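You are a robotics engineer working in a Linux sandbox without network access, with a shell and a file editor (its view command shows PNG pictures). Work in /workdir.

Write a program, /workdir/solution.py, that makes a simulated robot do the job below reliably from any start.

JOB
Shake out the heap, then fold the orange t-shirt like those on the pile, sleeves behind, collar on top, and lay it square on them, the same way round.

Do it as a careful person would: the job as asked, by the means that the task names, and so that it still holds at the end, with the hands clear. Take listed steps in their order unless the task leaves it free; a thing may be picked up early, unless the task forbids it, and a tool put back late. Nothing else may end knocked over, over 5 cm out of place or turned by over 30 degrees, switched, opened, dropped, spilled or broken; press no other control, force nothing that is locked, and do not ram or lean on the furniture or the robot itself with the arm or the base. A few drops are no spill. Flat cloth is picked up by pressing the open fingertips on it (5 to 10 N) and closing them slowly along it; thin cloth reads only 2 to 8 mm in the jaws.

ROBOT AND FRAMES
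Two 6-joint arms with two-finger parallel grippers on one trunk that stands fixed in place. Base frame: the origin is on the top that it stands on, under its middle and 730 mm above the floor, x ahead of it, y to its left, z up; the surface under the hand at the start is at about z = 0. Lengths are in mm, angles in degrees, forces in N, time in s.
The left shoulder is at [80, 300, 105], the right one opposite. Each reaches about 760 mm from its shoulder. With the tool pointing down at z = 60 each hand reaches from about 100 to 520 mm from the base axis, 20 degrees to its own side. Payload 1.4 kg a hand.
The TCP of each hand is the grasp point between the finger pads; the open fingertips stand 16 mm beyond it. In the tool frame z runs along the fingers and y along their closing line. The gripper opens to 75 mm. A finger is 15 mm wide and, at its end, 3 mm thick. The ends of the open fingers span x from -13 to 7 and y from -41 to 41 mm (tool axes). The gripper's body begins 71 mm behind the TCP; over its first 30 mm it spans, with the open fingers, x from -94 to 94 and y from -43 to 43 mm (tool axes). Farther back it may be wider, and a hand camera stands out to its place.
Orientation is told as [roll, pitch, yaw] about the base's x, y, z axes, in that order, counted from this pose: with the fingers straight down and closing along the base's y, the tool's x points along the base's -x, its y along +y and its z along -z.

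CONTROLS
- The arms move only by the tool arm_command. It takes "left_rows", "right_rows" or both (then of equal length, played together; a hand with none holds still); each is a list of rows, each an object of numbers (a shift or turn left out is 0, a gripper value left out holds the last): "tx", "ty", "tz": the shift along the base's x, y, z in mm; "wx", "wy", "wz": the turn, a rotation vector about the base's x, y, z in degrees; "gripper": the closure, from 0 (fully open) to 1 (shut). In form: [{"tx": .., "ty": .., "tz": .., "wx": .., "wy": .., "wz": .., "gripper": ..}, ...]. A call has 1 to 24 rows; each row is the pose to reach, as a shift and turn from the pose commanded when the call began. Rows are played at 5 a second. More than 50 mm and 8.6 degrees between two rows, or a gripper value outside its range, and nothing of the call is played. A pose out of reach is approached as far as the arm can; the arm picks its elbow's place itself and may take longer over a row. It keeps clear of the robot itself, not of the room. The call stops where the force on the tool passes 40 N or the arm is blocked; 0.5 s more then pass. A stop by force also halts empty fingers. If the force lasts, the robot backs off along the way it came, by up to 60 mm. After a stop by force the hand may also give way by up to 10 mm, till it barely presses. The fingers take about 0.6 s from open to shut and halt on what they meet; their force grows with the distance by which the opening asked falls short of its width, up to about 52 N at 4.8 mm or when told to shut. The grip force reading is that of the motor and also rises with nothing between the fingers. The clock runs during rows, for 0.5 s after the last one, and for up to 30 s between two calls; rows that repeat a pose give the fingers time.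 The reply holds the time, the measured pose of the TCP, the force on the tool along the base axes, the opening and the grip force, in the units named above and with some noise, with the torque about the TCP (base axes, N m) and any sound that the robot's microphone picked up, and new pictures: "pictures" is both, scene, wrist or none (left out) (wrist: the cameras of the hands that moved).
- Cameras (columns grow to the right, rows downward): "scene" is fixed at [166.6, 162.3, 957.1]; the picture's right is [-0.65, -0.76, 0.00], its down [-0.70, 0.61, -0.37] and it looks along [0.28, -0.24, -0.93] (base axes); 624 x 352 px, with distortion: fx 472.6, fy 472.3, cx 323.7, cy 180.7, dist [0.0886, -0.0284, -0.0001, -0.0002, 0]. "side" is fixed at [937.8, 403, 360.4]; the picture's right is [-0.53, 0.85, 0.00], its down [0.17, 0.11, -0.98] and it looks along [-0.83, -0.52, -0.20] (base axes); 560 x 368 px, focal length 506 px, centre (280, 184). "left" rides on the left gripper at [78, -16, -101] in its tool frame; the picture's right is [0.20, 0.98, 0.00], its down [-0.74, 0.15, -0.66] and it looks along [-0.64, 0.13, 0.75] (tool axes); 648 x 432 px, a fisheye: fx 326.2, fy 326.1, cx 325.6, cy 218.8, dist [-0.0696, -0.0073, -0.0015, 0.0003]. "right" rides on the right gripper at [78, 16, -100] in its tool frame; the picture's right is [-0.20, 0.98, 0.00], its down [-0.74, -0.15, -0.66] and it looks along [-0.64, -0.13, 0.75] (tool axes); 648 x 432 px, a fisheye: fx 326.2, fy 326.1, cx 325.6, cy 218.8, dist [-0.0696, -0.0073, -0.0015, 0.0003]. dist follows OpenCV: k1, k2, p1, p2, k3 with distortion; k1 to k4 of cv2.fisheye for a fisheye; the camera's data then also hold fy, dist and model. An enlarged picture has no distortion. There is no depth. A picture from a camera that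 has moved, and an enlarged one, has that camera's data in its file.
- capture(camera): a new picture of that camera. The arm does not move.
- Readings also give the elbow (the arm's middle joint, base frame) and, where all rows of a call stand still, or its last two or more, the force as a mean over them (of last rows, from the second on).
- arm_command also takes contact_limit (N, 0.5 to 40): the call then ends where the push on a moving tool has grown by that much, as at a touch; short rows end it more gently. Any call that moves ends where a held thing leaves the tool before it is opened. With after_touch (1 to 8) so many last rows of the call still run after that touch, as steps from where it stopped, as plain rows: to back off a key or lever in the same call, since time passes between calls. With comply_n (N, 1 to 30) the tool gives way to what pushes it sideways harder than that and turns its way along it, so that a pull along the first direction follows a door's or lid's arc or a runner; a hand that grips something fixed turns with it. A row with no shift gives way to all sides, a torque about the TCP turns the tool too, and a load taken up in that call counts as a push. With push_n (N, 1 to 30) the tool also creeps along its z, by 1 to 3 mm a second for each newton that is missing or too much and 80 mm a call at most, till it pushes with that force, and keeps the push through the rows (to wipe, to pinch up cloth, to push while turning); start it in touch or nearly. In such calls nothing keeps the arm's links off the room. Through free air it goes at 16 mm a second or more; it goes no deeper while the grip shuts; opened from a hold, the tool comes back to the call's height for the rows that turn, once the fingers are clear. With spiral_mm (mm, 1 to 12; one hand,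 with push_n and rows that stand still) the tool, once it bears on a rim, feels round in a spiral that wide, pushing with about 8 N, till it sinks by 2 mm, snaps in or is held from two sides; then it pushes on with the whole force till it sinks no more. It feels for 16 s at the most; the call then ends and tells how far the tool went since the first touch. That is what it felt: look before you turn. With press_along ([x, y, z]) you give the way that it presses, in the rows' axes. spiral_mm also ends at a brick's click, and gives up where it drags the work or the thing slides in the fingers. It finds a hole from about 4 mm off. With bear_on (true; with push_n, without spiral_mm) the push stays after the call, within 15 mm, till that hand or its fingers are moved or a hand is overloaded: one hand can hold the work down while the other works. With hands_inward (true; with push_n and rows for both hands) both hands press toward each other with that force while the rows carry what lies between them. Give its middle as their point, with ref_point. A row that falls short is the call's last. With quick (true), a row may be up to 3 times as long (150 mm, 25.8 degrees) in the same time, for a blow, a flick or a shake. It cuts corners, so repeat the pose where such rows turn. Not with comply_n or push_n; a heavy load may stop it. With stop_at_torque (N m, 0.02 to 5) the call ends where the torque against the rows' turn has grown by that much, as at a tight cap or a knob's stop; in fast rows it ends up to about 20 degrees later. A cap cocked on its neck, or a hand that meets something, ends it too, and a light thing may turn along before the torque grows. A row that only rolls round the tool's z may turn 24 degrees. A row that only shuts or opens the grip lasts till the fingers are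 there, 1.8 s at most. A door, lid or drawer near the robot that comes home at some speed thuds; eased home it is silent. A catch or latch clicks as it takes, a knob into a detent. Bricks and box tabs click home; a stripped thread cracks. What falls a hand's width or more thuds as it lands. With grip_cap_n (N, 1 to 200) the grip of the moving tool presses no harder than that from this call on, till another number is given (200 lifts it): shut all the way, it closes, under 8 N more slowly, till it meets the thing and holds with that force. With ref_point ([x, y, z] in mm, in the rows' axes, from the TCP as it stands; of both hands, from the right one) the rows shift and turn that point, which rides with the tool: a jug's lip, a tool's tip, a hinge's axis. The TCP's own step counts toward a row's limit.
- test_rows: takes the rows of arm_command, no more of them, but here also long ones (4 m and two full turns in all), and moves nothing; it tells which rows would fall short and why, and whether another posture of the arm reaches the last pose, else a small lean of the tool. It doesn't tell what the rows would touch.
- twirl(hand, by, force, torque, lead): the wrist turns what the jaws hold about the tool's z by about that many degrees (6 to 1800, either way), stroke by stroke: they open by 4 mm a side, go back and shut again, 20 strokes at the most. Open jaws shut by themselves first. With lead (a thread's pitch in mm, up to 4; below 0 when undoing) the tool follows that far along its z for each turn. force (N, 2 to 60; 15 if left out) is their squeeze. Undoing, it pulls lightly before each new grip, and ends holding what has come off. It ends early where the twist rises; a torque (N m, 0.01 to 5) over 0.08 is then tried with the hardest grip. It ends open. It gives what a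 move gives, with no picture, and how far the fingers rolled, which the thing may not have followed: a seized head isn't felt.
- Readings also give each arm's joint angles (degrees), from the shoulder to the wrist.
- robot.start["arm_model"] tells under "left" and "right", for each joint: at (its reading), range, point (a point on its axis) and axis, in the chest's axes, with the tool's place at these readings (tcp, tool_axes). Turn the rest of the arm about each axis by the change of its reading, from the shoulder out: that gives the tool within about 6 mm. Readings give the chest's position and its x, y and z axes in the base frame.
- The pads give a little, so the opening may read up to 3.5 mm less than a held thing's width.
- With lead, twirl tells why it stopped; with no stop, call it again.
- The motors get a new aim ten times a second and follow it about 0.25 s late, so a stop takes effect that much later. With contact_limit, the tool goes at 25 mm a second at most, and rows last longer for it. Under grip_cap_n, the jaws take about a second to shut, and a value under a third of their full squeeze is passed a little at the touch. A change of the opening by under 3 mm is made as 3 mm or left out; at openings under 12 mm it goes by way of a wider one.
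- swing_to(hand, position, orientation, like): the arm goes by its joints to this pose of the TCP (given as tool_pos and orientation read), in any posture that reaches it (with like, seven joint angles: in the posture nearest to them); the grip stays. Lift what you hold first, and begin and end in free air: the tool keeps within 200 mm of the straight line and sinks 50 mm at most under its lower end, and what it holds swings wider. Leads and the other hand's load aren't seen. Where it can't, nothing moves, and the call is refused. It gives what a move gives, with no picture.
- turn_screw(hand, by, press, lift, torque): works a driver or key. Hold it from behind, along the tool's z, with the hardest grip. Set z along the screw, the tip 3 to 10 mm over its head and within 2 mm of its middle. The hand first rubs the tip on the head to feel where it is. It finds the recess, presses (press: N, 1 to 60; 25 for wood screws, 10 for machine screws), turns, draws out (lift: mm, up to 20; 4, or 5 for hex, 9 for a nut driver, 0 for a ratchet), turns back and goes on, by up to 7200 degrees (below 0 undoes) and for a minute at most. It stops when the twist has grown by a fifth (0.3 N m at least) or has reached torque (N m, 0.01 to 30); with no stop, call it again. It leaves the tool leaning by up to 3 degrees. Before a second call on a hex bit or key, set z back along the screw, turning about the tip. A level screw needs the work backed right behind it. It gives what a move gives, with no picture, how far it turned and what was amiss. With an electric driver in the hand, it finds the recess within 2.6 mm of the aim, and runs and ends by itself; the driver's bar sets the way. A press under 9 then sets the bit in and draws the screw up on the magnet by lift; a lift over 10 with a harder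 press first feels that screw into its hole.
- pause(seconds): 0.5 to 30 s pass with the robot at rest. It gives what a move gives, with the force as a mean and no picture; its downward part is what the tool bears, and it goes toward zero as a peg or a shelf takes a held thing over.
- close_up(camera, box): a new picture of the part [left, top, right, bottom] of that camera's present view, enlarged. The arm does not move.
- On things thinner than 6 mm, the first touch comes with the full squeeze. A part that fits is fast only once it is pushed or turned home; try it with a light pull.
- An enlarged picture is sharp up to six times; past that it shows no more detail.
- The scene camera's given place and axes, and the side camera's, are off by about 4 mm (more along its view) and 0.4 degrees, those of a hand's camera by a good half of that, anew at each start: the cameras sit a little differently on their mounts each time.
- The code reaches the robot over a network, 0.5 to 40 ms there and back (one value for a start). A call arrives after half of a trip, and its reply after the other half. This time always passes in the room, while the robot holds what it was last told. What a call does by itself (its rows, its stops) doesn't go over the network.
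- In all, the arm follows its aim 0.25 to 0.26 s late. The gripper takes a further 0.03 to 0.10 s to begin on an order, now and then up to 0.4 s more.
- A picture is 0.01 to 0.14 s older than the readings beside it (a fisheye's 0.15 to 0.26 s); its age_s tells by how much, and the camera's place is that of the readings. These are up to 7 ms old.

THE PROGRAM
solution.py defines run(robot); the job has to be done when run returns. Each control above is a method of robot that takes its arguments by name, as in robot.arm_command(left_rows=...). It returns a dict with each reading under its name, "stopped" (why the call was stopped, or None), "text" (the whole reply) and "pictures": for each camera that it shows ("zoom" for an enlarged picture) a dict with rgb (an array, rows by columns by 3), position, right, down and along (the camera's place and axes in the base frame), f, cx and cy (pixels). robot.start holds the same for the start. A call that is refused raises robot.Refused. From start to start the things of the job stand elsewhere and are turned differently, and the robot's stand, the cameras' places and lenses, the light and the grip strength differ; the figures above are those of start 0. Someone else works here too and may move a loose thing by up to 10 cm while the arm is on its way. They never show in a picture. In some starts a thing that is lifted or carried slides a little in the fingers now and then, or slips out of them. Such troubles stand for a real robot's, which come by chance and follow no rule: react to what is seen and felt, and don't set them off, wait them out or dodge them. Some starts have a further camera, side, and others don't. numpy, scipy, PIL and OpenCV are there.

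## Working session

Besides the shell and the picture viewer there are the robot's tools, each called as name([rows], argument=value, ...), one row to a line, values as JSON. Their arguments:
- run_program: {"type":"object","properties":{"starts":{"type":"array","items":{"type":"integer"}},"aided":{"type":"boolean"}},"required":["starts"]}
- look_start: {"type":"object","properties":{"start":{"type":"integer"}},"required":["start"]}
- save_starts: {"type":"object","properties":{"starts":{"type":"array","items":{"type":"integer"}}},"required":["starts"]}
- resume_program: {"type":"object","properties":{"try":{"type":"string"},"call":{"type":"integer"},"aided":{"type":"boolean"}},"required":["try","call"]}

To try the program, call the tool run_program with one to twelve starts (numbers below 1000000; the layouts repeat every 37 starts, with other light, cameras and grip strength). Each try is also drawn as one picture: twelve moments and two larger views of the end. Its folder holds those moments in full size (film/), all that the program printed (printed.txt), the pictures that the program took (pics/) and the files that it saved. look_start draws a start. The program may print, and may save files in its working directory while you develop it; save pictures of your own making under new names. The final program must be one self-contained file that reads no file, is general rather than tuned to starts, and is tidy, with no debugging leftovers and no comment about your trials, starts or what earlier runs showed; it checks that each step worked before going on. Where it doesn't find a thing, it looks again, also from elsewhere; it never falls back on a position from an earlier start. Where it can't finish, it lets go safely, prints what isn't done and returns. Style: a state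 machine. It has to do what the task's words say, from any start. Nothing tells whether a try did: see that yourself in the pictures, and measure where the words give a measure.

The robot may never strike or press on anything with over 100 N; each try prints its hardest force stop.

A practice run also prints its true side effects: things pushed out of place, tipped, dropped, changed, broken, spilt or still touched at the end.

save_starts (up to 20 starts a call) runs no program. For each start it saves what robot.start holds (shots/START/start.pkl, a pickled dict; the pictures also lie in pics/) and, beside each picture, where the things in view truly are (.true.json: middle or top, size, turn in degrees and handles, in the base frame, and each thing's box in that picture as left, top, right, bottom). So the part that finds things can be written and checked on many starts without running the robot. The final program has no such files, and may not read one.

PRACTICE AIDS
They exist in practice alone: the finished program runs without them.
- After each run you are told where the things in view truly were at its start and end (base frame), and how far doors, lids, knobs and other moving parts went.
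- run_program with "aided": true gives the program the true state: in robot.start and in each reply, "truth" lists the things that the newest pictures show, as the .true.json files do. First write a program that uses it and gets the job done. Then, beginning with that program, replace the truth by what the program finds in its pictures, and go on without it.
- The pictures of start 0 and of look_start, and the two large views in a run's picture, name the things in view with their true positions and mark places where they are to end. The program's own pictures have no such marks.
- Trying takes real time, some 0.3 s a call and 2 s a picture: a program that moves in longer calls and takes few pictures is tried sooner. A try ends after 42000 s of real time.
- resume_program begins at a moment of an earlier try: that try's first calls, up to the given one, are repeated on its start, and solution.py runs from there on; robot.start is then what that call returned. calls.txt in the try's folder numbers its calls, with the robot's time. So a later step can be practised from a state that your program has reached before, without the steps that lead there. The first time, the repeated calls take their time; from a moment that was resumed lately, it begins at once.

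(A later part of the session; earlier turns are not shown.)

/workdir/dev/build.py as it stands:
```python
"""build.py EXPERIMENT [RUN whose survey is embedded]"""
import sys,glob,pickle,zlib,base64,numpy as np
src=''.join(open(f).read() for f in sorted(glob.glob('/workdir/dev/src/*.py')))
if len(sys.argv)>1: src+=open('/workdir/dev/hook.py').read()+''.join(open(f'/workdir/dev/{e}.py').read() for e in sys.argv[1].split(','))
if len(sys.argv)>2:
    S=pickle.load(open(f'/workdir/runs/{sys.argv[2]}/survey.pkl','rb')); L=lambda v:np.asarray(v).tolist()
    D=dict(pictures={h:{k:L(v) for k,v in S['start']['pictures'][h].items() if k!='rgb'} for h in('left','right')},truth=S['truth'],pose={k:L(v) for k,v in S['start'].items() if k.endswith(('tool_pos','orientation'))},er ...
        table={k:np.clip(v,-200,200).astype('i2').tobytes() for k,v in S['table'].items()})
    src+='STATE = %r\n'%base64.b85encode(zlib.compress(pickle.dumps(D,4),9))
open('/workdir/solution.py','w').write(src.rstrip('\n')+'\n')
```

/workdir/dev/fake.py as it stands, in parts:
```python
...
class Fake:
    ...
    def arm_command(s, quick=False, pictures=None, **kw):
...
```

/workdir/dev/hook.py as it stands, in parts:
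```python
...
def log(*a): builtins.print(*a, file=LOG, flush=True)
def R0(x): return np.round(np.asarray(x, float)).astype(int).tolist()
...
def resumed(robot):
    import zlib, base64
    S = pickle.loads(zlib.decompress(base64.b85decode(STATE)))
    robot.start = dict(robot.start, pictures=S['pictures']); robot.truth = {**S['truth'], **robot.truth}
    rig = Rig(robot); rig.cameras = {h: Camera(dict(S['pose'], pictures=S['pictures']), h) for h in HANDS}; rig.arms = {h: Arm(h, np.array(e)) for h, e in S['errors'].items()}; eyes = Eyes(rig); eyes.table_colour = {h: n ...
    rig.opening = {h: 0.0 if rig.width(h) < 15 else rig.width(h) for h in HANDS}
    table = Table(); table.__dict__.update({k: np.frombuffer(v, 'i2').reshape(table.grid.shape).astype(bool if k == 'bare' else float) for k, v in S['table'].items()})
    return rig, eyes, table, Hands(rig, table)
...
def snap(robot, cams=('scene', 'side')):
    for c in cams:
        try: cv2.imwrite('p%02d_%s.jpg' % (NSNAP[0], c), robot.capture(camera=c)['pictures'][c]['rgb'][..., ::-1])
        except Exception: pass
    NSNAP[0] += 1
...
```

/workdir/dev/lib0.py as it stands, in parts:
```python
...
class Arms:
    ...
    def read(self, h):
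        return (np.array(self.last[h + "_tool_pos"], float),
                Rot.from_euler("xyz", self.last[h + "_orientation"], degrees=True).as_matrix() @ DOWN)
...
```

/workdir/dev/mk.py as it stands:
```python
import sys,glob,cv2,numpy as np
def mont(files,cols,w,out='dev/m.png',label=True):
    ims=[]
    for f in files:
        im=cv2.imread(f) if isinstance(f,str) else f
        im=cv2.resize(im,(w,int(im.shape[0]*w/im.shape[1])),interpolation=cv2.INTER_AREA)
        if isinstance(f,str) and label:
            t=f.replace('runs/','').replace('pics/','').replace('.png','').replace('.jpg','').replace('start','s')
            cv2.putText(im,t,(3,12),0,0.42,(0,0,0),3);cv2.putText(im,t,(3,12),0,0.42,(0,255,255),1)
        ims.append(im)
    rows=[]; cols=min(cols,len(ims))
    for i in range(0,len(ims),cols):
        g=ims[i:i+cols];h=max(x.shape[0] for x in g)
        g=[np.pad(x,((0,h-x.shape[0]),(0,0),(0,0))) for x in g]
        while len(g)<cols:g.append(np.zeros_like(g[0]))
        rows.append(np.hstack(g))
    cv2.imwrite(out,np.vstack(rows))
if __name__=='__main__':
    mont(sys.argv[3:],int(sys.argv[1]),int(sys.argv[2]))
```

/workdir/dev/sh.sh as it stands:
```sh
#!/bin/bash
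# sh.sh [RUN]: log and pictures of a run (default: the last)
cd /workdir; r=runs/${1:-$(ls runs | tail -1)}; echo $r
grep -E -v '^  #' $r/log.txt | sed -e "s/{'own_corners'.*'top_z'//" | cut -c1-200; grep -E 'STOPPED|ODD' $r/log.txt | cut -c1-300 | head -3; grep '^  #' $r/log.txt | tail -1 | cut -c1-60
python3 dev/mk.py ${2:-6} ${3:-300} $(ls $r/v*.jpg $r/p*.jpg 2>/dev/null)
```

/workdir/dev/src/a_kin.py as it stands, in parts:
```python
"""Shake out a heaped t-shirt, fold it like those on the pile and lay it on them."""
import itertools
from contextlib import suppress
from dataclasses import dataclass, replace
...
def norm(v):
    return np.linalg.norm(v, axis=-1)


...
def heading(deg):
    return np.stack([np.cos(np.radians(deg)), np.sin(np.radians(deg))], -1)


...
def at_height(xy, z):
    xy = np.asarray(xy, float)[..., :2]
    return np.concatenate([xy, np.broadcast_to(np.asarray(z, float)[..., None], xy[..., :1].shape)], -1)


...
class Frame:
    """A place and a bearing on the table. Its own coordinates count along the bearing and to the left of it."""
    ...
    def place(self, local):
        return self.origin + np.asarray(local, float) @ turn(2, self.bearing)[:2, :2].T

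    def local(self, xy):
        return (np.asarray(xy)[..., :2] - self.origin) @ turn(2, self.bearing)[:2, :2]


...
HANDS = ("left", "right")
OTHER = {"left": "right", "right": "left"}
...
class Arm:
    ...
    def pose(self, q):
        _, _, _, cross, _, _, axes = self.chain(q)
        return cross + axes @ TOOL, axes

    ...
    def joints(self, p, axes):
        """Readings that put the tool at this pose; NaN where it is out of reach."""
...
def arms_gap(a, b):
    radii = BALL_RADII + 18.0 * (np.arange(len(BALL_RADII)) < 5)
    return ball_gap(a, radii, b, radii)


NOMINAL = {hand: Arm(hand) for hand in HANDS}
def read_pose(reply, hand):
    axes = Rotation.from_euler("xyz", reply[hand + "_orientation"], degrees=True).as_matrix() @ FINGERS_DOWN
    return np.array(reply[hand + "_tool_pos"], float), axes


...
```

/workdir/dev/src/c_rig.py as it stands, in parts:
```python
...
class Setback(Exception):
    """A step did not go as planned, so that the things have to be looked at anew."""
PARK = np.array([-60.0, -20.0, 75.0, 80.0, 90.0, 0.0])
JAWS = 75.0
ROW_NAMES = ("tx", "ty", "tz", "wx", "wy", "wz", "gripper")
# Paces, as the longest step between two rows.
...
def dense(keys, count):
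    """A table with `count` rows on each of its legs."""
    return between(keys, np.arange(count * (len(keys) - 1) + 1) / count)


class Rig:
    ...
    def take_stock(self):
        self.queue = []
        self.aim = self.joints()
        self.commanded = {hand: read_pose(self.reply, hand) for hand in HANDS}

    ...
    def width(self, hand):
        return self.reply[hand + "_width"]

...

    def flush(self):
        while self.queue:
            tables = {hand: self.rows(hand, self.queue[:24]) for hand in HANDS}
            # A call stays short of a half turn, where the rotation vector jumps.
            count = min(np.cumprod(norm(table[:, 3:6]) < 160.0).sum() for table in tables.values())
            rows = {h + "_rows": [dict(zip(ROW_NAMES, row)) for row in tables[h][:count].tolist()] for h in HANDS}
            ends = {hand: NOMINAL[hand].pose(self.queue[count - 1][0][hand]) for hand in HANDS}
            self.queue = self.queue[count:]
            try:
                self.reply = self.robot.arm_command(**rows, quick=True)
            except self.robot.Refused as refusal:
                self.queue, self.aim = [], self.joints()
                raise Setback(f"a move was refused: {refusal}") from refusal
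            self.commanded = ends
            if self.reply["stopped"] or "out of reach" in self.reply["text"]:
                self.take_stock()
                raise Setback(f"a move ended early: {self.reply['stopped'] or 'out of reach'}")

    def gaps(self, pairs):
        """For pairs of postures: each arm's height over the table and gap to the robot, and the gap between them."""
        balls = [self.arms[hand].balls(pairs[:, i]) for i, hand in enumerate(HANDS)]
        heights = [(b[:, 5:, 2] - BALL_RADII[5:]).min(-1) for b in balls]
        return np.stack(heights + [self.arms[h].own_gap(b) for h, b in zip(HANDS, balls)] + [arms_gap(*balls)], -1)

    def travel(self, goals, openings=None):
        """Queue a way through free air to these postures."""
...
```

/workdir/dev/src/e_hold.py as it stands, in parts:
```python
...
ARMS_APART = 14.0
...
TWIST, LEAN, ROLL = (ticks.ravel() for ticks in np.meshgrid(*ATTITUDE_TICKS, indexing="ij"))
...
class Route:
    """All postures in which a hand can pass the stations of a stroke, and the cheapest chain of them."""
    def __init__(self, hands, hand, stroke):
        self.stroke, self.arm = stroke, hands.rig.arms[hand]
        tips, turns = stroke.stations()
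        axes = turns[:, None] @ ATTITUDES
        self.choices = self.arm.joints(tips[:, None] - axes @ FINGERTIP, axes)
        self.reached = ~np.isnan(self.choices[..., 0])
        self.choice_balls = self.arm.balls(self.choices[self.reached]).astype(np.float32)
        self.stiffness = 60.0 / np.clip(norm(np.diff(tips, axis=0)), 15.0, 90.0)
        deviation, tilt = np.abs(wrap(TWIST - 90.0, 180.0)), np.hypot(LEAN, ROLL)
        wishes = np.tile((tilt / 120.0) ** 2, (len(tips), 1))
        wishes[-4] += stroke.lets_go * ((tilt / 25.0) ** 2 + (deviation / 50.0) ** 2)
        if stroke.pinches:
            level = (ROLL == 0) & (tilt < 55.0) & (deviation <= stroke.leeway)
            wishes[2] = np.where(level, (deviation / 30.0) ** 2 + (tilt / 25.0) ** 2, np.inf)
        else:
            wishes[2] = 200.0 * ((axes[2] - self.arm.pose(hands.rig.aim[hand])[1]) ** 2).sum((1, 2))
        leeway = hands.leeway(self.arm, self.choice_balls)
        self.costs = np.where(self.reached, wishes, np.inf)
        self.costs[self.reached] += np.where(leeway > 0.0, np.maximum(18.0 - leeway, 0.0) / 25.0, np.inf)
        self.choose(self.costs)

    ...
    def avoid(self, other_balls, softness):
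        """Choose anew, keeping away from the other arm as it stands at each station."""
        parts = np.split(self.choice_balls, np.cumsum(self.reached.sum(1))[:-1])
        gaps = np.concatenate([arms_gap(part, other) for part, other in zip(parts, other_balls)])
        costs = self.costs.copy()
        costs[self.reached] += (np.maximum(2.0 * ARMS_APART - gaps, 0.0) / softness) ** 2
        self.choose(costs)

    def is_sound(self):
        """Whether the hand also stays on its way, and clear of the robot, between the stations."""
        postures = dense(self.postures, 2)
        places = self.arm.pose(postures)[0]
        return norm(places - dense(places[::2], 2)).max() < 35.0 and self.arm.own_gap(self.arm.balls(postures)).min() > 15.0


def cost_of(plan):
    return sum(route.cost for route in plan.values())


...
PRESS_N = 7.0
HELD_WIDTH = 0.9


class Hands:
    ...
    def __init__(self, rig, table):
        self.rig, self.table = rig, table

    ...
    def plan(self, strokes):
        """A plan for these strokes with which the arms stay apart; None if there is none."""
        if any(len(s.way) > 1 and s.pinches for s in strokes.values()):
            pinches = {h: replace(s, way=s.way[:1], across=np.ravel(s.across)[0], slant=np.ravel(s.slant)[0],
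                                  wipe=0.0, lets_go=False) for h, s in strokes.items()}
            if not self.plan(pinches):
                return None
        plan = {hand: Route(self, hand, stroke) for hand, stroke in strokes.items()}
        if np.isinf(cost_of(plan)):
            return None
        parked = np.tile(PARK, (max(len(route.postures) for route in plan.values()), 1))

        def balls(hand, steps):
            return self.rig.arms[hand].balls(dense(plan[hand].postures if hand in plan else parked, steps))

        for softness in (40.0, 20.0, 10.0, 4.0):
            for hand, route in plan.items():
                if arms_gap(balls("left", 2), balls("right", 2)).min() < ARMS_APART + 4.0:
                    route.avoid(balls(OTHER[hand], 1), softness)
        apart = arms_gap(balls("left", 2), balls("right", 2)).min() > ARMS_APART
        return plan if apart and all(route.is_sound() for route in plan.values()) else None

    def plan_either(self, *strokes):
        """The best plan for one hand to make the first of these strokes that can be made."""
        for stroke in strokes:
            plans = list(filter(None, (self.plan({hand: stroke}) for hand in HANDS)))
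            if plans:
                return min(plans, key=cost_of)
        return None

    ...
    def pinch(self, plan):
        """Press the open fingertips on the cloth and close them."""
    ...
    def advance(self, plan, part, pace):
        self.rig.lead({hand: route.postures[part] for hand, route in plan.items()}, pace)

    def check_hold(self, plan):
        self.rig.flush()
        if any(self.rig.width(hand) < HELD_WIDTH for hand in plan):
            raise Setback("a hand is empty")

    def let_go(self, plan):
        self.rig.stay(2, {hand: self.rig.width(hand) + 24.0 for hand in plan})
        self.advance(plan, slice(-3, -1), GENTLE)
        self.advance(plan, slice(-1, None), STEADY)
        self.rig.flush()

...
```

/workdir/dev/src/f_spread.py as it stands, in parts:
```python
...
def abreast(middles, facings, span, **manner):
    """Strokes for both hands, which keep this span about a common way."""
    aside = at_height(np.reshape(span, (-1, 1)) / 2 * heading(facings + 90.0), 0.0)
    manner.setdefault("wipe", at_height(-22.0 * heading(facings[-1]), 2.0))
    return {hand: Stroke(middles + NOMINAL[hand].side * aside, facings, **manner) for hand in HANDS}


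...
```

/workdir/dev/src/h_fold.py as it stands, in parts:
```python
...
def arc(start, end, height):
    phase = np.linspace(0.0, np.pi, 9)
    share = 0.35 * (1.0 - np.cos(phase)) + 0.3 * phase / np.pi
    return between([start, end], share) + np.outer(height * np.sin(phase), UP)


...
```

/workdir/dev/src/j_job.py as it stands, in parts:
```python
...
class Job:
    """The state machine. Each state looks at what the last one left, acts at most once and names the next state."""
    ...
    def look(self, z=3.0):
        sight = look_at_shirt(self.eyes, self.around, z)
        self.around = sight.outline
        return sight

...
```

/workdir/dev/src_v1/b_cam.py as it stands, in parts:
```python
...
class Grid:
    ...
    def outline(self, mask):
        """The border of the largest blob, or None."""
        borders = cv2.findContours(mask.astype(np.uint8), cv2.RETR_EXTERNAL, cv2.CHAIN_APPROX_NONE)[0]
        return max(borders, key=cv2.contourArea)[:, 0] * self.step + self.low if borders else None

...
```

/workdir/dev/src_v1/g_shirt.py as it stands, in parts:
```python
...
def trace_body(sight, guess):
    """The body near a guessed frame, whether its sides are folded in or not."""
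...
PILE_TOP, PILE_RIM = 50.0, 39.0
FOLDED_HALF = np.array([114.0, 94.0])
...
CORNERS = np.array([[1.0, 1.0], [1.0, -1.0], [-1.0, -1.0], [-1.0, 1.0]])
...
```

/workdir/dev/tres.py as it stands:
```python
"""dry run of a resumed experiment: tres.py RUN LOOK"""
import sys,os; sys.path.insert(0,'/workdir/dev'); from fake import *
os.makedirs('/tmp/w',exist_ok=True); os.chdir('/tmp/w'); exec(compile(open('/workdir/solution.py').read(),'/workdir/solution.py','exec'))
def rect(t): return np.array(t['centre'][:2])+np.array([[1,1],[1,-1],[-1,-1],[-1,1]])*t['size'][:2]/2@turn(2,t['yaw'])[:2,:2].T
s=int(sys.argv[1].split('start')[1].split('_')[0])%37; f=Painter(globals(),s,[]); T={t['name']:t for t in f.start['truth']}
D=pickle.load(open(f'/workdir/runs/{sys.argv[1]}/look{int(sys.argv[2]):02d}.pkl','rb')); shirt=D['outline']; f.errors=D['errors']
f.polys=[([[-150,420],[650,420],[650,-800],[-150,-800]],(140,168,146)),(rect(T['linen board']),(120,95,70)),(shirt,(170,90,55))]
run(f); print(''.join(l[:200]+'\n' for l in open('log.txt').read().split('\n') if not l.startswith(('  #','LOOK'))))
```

View /workdir/dev/m.png

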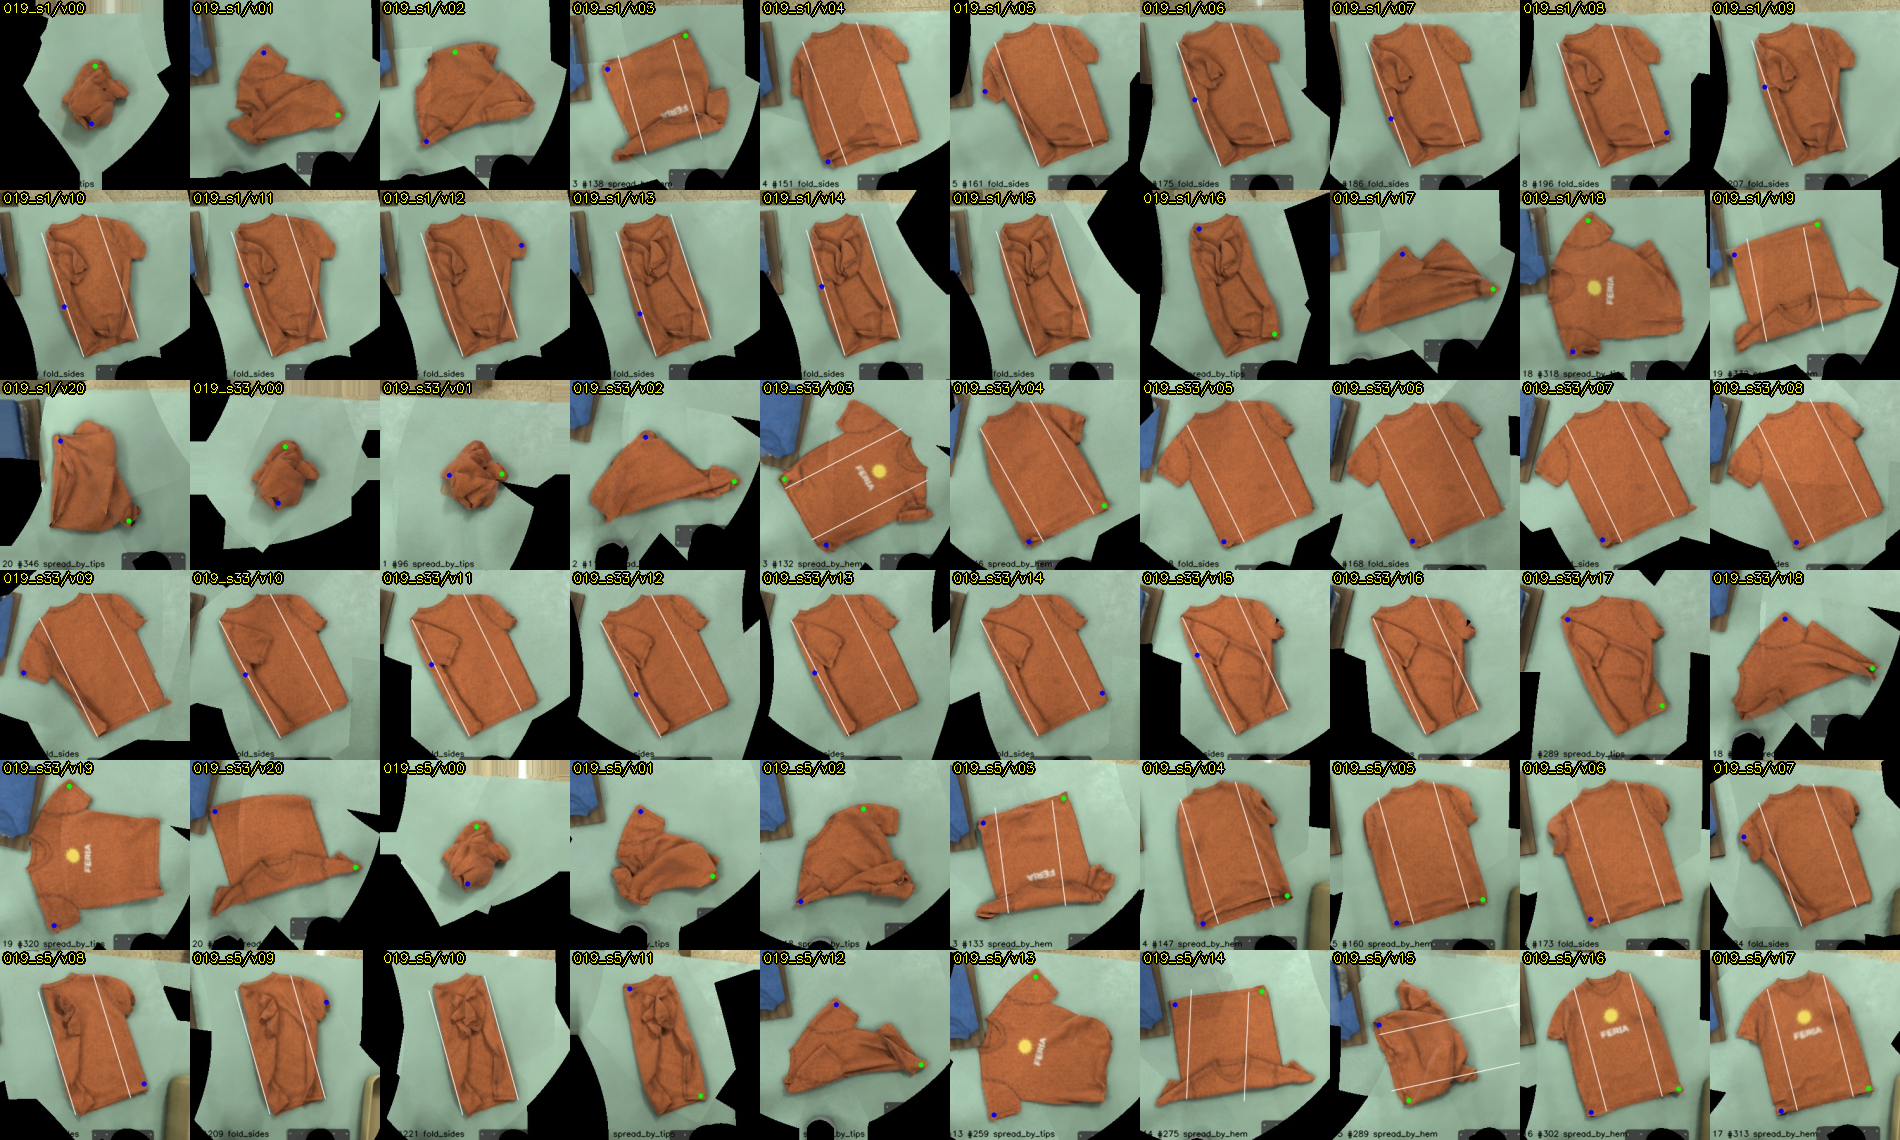

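```bash
cd /workdir; cat > dev/gl.py <<'E'
def job_of(robot, pile, body=None, around=None):
    rig, eyes, table, hands = resumed(robot); j = Job.__new__(Job); r0 = robot.start
    j.__init__(robot); j.rig, j.eyes, j.table, j.hands = rig, eyes, table, hands
    j.pile = Frame(np.array(pile[:2], float), pile[2])
    if body:
        f = Frame(np.array(body[:2], float), body[2]); j.around = f.place([[0, 100], [0, -100], [420, 100], [420, -100]]); j.body = trace_body(j.look(5.), f); j.tucks = 1
    return j
def end_at(s, f, v, way):
    L = f.local(s.outline); sel = abs(L[:, 1] - v) < 4; return s.outline[sel][(way * L[sel, 0]).argmax()]
def carry_snap(robot, hands, plan, cuts, pace):
    hands.pinch(plan)
    for a, b in zip([3] + cuts, cuts + [-3]):
        hands.advance(plan, slice(a, b), pace); hands.check_hold(plan); snap(robot, ('side',))
    log('WIDTHS', [hands.rig.width(h) for h in plan]); hands.let_go(plan)
def final(robot, j):
    j.around = j.pile.place(CORNERS * (FOLDED_HALF + 15.0)); s = j.look(PILE_TOP + 9.); L = j.pile.local(s.outline)
    PEND[0][3].append(j.pile.place((CORNERS * FOLDED_HALF)[[0, 1, 2, 3, 0]])); T = robot.truth['orange t-shirt']
    log('OVERHANG far,left,near,right', R0((np.array([L.max(0), -L.min(0)]) - FOLDED_HALF).ravel()), 'corners', R0(j.pile.local(np.array(T['own_corners']))), 'neck', R0(j.pile.local(T['neck']))); snap(robot)
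    for i, v in enumerate(s.views[:2]): cv2.imwrite('p9%d.jpg' % i, v.rgb[..., ::-1])
def pair(points, middles, facings, **k):
    st = abreast(middles, np.broadcast_to(facings, len(middles)) * 1., norm(points[0] - points[1]), **k)
    for s, p in zip(st.values(), points): s.way[0, :2] = p
    return st
def hem_over(robot, j):
    b = j.body; f = b.frame; ax = heading(f.bearing); P = np.array([end_at(b.sight, f, v, -1) + 10 * ax for v in (66, -66)])
    way = arc(at_height(P.mean(0), 3.), at_height(f.place([b.length - 42, 0]), 26.), 135.)
    plan = j.hands.plan(pair(P, way, f.bearing, slant=np.linspace(15, -15, 9), wipe=at_height(25 * ax, 3.))); carry_snap(robot, j.hands, plan, [7], 30.)
    s = j.look(10.); u, v = f.local(s.points).T; u0 = np.percentile(u, 1); f = Frame(f.place([u0, v[u < u0 + 60].mean()]), f.bearing); log('PACKET', f, R0([u.max() - u0, v.min(), v.max()]))
    return s, f
E
cat > dev/g2.py <<'E'
def main(robot):
    j = job_of(robot, (431, 249, 1.2), (BX)); s, f = hem_over(robot, j); ax = heading(f.bearing)
    P = np.array([end_at(s, f, v, -1) + 10 * ax for v in (70, -70)])
    lift = np.array([[0, 3], [15, 60], [60, 140], [130, 200], [190, 260], [190, 330]], float)
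    K = np.array([[-125, 270], [-118, 228], [-95, 195], [-55, 160], [-5, 122], [45, 84], [85, 50], [103, 24]], float)
    a = at_height(P.mean(0) + np.outer(lift[:, 0], ax), lift[:, 1]); b = at_height(j.pile.place(K * [1, 0]), 50 + K[:, 1]); M = np.vstack([a, np.linspace(a[-1], b[0], 4)[1:-1], b])
    plan = j.hands.plan(pair(P, M, np.interp(np.arange(16), [5, 8], [f.bearing, j.pile.bearing]), slant=np.interp(np.arange(16), [0, 15], [15, 0]), opening=52., wipe=at_height(22 * heading(j.pile.bearing), 3.)))
    carry_snap(robot, j.hands, plan, [6, 8, 11, 13, 15], 34.); final(robot, j)
E
grep -B1 -A3 'fold_sides -> STACK' runs/019_start31/log.txt | grep BODY
```

```text
BODY [156, -183] 18 len 398 k 2.7 [91, 93, 95, 97, 98, 104, 104] [91, 99, 103, 102, 99, 96, 97]
```

```bash
cd /workdir; sed -i 's/(BX)/(156, -183, 18.)/' dev/g2.py; python3 dev/build.py trace,gl,g2 019_start31; python3 dev/tres.py 019_start31 8 | tail -32 | cut -c1-160
```

```text
BODY [159, -182] 18 len 392 k 2.9 [89, 90, 92, 95, 97, 102, 103] [89, 97, 100, 99, 97, 93, 95]
PINCH [('l', (0, -20, 0), (0, -20, 15), 4.1), ('r', (75, 50, 0), (60, -10, 15), 17.0)]
WIDTHS [5, 5]
PACKET Frame(origin=array([ 160.7, -177.2]), bearing=18.358814733110815) [402, -103, 101]
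PINCH [('l', (-15, -30, 0), (-15, 0, 15), 5.1), ('r', (-60, 50, 0), (-45, -50, 0), 21.1)]
WIDTHS [5, 5]
OVERHANG far,left,near,right [-50, -349, 172, 385] corners [[-61, -474], [-65, -411], [-68, -333], [12, -454]] neck [-65, -400]
```

```bash
cd /workdir; python3 - <<'E'
p='dev/src/e_hold.py'; s=open(p).read()
s=s.replace('''            level = (ROLL == 0) & (tilt < 55.0) & (deviation <= stroke.leeway)
            wishes[2] = np.where(level, (deviation / 30.0) ** 2 + (tilt / 25.0) ** 2, np.inf)''','''            uneven = np.abs(axes[2, :, 2, 1]) > abs(turns[2, 2, 0]) + 0.02
            allowed = ~uneven & (np.abs(ROLL) < 20.0) & (tilt < 55.0) & (deviation <= stroke.leeway)
            wishes[2] = np.where(allowed, (deviation / 30.0) ** 2 + (LEAN / 25.0) ** 2 + (ROLL / 10.0) ** 2, np.inf)''')
open(p,'w').write(s)
E
sed -i 's/np.linspace(15, -15, 9)/np.linspace(9, -15, 9)/' dev/gl.py; python3 dev/build.py trace,gl,g2 019_start31; python3 dev/tres.py 019_start31 8 | grep -E 'PINCH|Err'
```

```text
PINCH [('l', (-15, -20, 0), (-15, -20, 15), 3.5), ('r', (15, 30, 0), (15, 10, 15), 4.7)]
PINCH [('l', (-15, -30, 0), (-15, 0, 15), 6.6), ('r', (30, 20, -15), (30, 0, 45), 11.1)]
```

resume_program(try="019_start31", call=194, aided=true)

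```text
start 31: the program ran to its end; ended at 412 s after 25 calls; force stops 0; side effects: feria tee is still touched; picture: runs/020_start31/film.png
truly, at the start (base frame, mm): orange t-shirt middle [390.0, -182.0, 32.0], its own corners (two of the hem, then the upper outer ends) [[380.0, -226.0, 2.0], [375.0, -163.0, 1.0], [370.0, -85.0, 1.0], [453.0, -205.0, 1.0]], the middle of its top edge [374.0, -152.0, 51.0], 20% lying open; folded blue t-shirt middle [430.0, 248.0, 39.0], turned 91.0 degrees; folded white t-shirt middle [431.0, 258.0, 18.0], turned 88.0 degrees; linen board middle [431.0, 253.0, 4.0], turned 89.0 degrees; small wash basket middle [139.0, -550.0, 33.0], turned 103.0 degrees
truly, at the end (base frame, mm): orange t-shirt middle [445.0, -87.0, 14.0], its own corners (two of the hem, then the upper outer ends) [[522.0, -92.0, 34.0], [498.0, -46.0, 37.0], [443.0, -57.0, 5.0], [414.0, -85.0, 10.0]], the middle of its top edge [535.0, -67.0, 2.0], 24% lying open; folded blue t-shirt middle [430.0, 248.0, 39.0], turned 91.0 degrees; linen board middle [431.0, 253.0, 4.0], turned 89.0 degrees; folded white t-shirt middle [431.0, 258.0, 18.0], turned 88.0 degrees
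```

```bash
cd /workdir; dev/sh.sh "" 5 380
```

```text
runs/020_start31
BODY [156, -184] 18 len 400 k 3.9 [90, 93, 96, 97, 96, 102, 102] [90, 99, 104, 102, 100, 97, 95]
LOOK 0 0 #7   call 7 area 78000 : 45, 'lies_open': 0.55}
PINCH [('l', (-75, 20, 0), (-60, 0, -15), 19.8), ('r', (15, 30, 0), (15, 0, 15), 4.4)]
WIDTHS [6.5, 4.1]
PACKET Frame(origin=array([ 380.5, -114.5]), bearing=18.458471958395968) [178, -104, 106]
LOOK 1 1 #23   call 23 area 32896 : 56, 'lies_open': 0.25}
PINCH [('l', (0, -30, 0), (0, -10, 15), 4.7), ('r', (15, -10, 0), (15, -20, -45), 7.8)]
Traceback (most recent call last):
  File "solution.py", line 1458, in run
    try: main(robot)
         ~~~~^^^^^^^
  File "solution.py", line 1499, in main
    carry_snap(robot, j.hands, plan, [6, 8, 11, 13, 15], 34.); final(robot, j)
    ~~~~~~~~~~^^^^^^^^^^^^^^^^^^^^^^^^^^^^^^^^^^^^^^^^^^^^^^^
  File "solution.py", line 1473, in carry_snap
    hands.pinch(plan)
    ~~~~~~~~~~~^^^^^^
  File "solution.py", line 1419, in new
    def new(*a, **k): return f(old, *a, **k)
                             ~^^^^^^^^^^^^^^
  File "solution.py", line 1438, in _
    flush_look([o.stroke.way[0] for o in plan.values()]); log('PINCH', brief(plan)); return old(self, plan, *a)
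                                                                                            ~~~^^^^^^^^^^^^^^^^
  File "solution.py", line 762, in pinch
    self.rig.flush()
    ~~~~~~~~~~~~~~^^
  File "solution.py", line 435, in flush
    raise Setback(f"a move ended early: {self.reply['stopped'] or 'out of reach'}")
<run_path>.Setback: a move ended early: stopped in row 17 (left hand): the held thing left the tool; the commanded pose is now the measured one

  #25 t=412.4 (+5.0, 18 rows, real 276) l [377, -47, 32] F[0, 0, 1] w12.2 r [407, -178, 32] F[-2, 0, 0] w11.6 STOPPED stopped in row 17 (left hand): the held thing left the tool; the commanded pose is now the measured one ODD ['stopped in row 17 (left hand): the held thing left the tool; the command
  #25 t=412.4 (+5.0, 18 rows, real 276) l [377, -47, 32] F[0
```

View /workdir/dev/m.png

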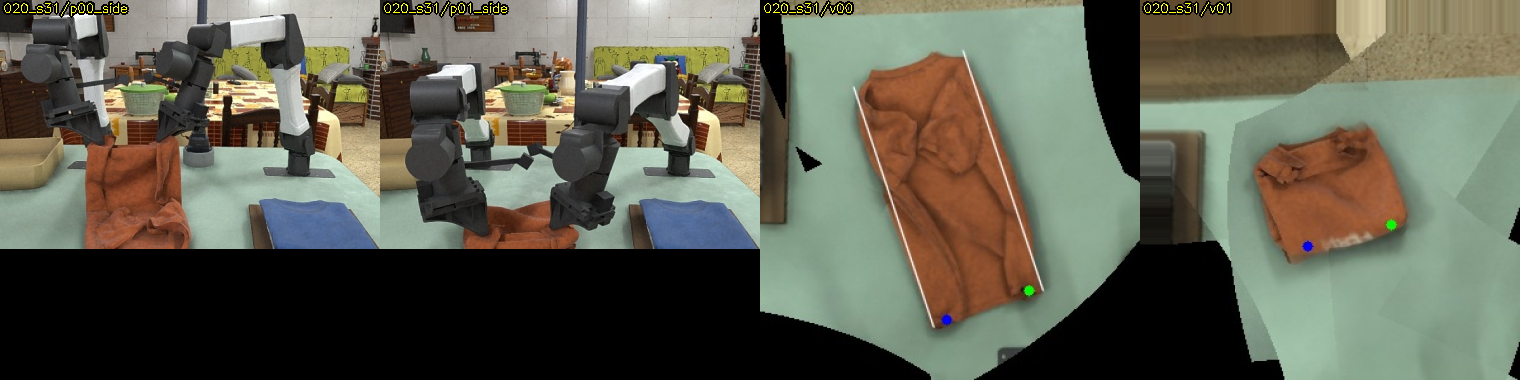

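```bash
cd /workdir; grep -h 'left the tool' runs/019_*/log.txt | grep '^  #' | cut -c1-150; python3 - <<'E'
p='dev/src/c_rig.py'; s=open(p).read()
a=s.index('    def flush'); b=s.index('    def gaps')
s=s[:a]+'''    def flush(self):
        while self.queue:
            tables = {hand: self.rows(hand, self.queue[:24]) for hand in HANDS}
            # A call stays short of a half turn, where the rotation vector jumps.
            count = min(np.cumprod(norm(table[:, 3:6]) < 160.0).sum() for table in tables.values())
            rows = {h + "_rows": [dict(zip(ROW_NAMES, row)) for row in tables[h][:count].tolist()] for h in HANDS}
            try:
                self.reply = self.robot.arm_command(**rows, quick=True)
            except self.robot.Refused as refusal:
                self.queue, self.aim = [], self.joints()
                raise Setback(f"a move was refused: {refusal}") from refusal
            stop = self.reply["stopped"] or ""
            slip = re.search(r"row (\\d+) \\((left|right) hand\\): the held thing left", stop)
            if slip and self.width(slip[2]) >= HELD_WIDTH:
                # Cloth that buckles between the jaws ends a call as if it had slipped out.
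                self.commanded = {hand: read_pose(self.reply, hand) for hand in HANDS}
                self.queue = self.queue[max(int(slip[1]) - 1, 1):]
            elif stop or "out of reach" in self.reply["text"]:
                self.take_stock()
                raise Setback(f"a move ended early: {stop or 'out of reach'}")
            else:
                self.commanded = {hand: NOMINAL[hand].pose(self.queue[count - 1][0][hand]) for hand in HANDS}
                self.queue = self.queue[count:]

'''+s[b:]
s=s.replace("JAWS = 75.0\n","JAWS, HELD_WIDTH = 75.0, 0.9\n"); open(p,'w').write(s)
p='dev/src/a_kin.py'; s=open(p).read().replace("import itertools\n","import copy\nimport itertools\nimport re\n"); open(p,'w').write(s)
p='dev/src/e_hold.py'; s=open(p).read().replace("HELD_WIDTH = 0.9\n","")
a=s.index("        plan = {hand: Route(self"); b=s.index("    def plan_either")
s=s[:a]+'''        routes = {hand: Route(self, hand, stroke) for hand, stroke in strokes.items()}
        if np.isinf(cost_of(routes)):
            return None
        plans = (self.keep_apart({hand: copy.copy(routes[hand]) for hand in order}) for order in itertools.permutations(routes))
        return min(filter(None, plans), key=cost_of, default=None)

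    def keep_apart(self, plan):
        """Let the arms give way to each other in turn, ever more firmly; gives the plan if that succeeds."""
        parked = np.tile(PARK, (max(len(route.postures) for route in plan.values()), 1))

        def balls(hand, steps):
            return self.rig.arms[hand].balls(dense(plan[hand].postures if hand in plan else parked, steps))

        for softness, hand in itertools.product((40.0, 20.0, 10.0, 4.0), plan):
            if arms_gap(balls("left", 2), balls("right", 2)).min() < ARMS_APART + 4.0:
                plan[hand].avoid(balls(OTHER[hand], 1), softness)
        apart = arms_gap(balls("left", 2), balls("right", 2)).min() > ARMS_APART
        return plan if apart and all(route.is_sound() for route in plan.values()) else None

'''+s[b:]
open(p,'w').write(s)
p='dev/gl.py'; s=open(p).read().replace("b.length - 42, 0]), 26.), 135.","b.length - 105, 0]), 26.), 130.").replace("+ 10 * ax for v in (66","+ 4 * ax for v in (66"); open(p,'w').write(s)
E
sed -i "s/^grep -E -v '^  #' \$r\/log.txt/grep -E -v '^  ' \$r\/log.txt/" dev/sh.sh; python3 dev/build.py trace,gl,g2 019_start31; python3 dev/tres.py 019_start31 8 | grep -E 'PINCH|Err'
```

```text
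  #348 t=693.0 (+5.8, 21 rows, real 4217) l [450, 6, 19] F[3, -3, 2] w11.9 r [201, -227, 27] F[2, 0, 1] w11.9 STOPPED stopped in row 20 (right hand): 
  #88 t=104.7 (+7.5, 8 rows, real 312) l [358, -287, 43] F[-1, 1, 2] w14.2 r [537, -303, 19] F[3, -1, 1] w12.2 STOPPED stopped in row 7 (left hand): t
  #304 t=623.4 (+4.0, 17 rows, real 4132) l [145, -91, 22] F[0, 0, 0] w33.4 r [223, -367, 16] F[0, 1, 2] w32.1 STOPPED stopped in row 14 (right hand):
  #88 t=106.4 (+7.7, 24 rows, real 184) l [284, -122, 22] F[1, 0, 1] w11.3 r [301, -300, 20] F[0, 0, 1] w11.7 STOPPED stopped in row 24 (left hand): t
  #115 t=176.5 (+11.1, 23 rows, real 865) l [167, -42, 28] F[-1, -1, 2] w21.8 r [229, -318, 17] F[0, 0, 2] w21.1 STOPPED stopped in row 21 (right hand
PINCH [('r', (15, 30, 0), (15, 20, 15), 6.5), ('l', (-15, -20, 0), (-15, -10, 15), 2.7)]
PINCH [('r', (30, 30, -15), (30, 10, 45), 12.3), ('l', (-15, -20, 0), (-15, 0, 15), 4.7)]
```

resume_program(try="019_start31", call=194, aided=true)

```text
start 31: the program ran to its end; ended at 374 s after 8 calls; force stops 0; side effects: feria tee is still touched; picture: runs/021_start31/film.png
truly, at the start (base frame, mm): orange t-shirt middle [390.0, -182.0, 32.0], its own corners (two of the hem, then the upper outer ends) [[380.0, -226.0, 2.0], [375.0, -163.0, 1.0], [370.0, -85.0, 1.0], [453.0, -205.0, 1.0]], the middle of its top edge [374.0, -152.0, 51.0], 20% lying open; folded blue t-shirt middle [430.0, 248.0, 39.0], turned 91.0 degrees; folded white t-shirt middle [431.0, 258.0, 18.0], turned 88.0 degrees; linen board middle [431.0, 253.0, 4.0], turned 89.0 degrees; small wash basket middle [139.0, -550.0, 33.0], turned 103.0 degrees
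truly, at the end (base frame, mm): orange t-shirt middle [354.0, -113.0, 9.0], its own corners (two of the hem, then the upper outer ends) [[182.0, -216.0, 22.0], [138.0, -138.0, 14.0], [451.0, -49.0, 7.0], [423.0, -76.0, 16.0]], the middle of its top edge [545.0, -49.0, 2.0], 56% lying open; small wash basket middle [139.0, -550.0, 33.0], turned 103.0 degrees
```

```bash
cd /workdir; dev/sh.sh "" 5 380
```

```text
runs/021_start31
BODY [156, -184] 18 len 405 k 4.5 [89, 93, 96, 97, 98, 104, 104] [90, 97, 103, 100, 97, 94, 94]
LOOK 0 0 #7   call 7 area 78636 : 45, 'lies_open': 0.55}
PINCH [('l', (0, -30, 0), (0, -30, 0), 5.2), ('r', (30, 20, -15), (30, 0, 15), 6.1)]
Traceback (most recent call last):
<run_path>.Setback: a move ended early: out of reach

  #8 t=373.7 (+5.8, 24 rows, real 25) l [124, -114, 23] F[0, 2, 4] w45.4 r [182, -245, 21] F[-1, 0, 5] w45.4  ODD ["left hand out of reach, approached as far as the arm can: row 23 (row 23: the arm would meet the robot's body; short by 17.0 mm and 3.0 degrees)"]
  #8 t=373.7 (+5.8, 24 rows, real 25) l [124, -114, 23] F[0,
```

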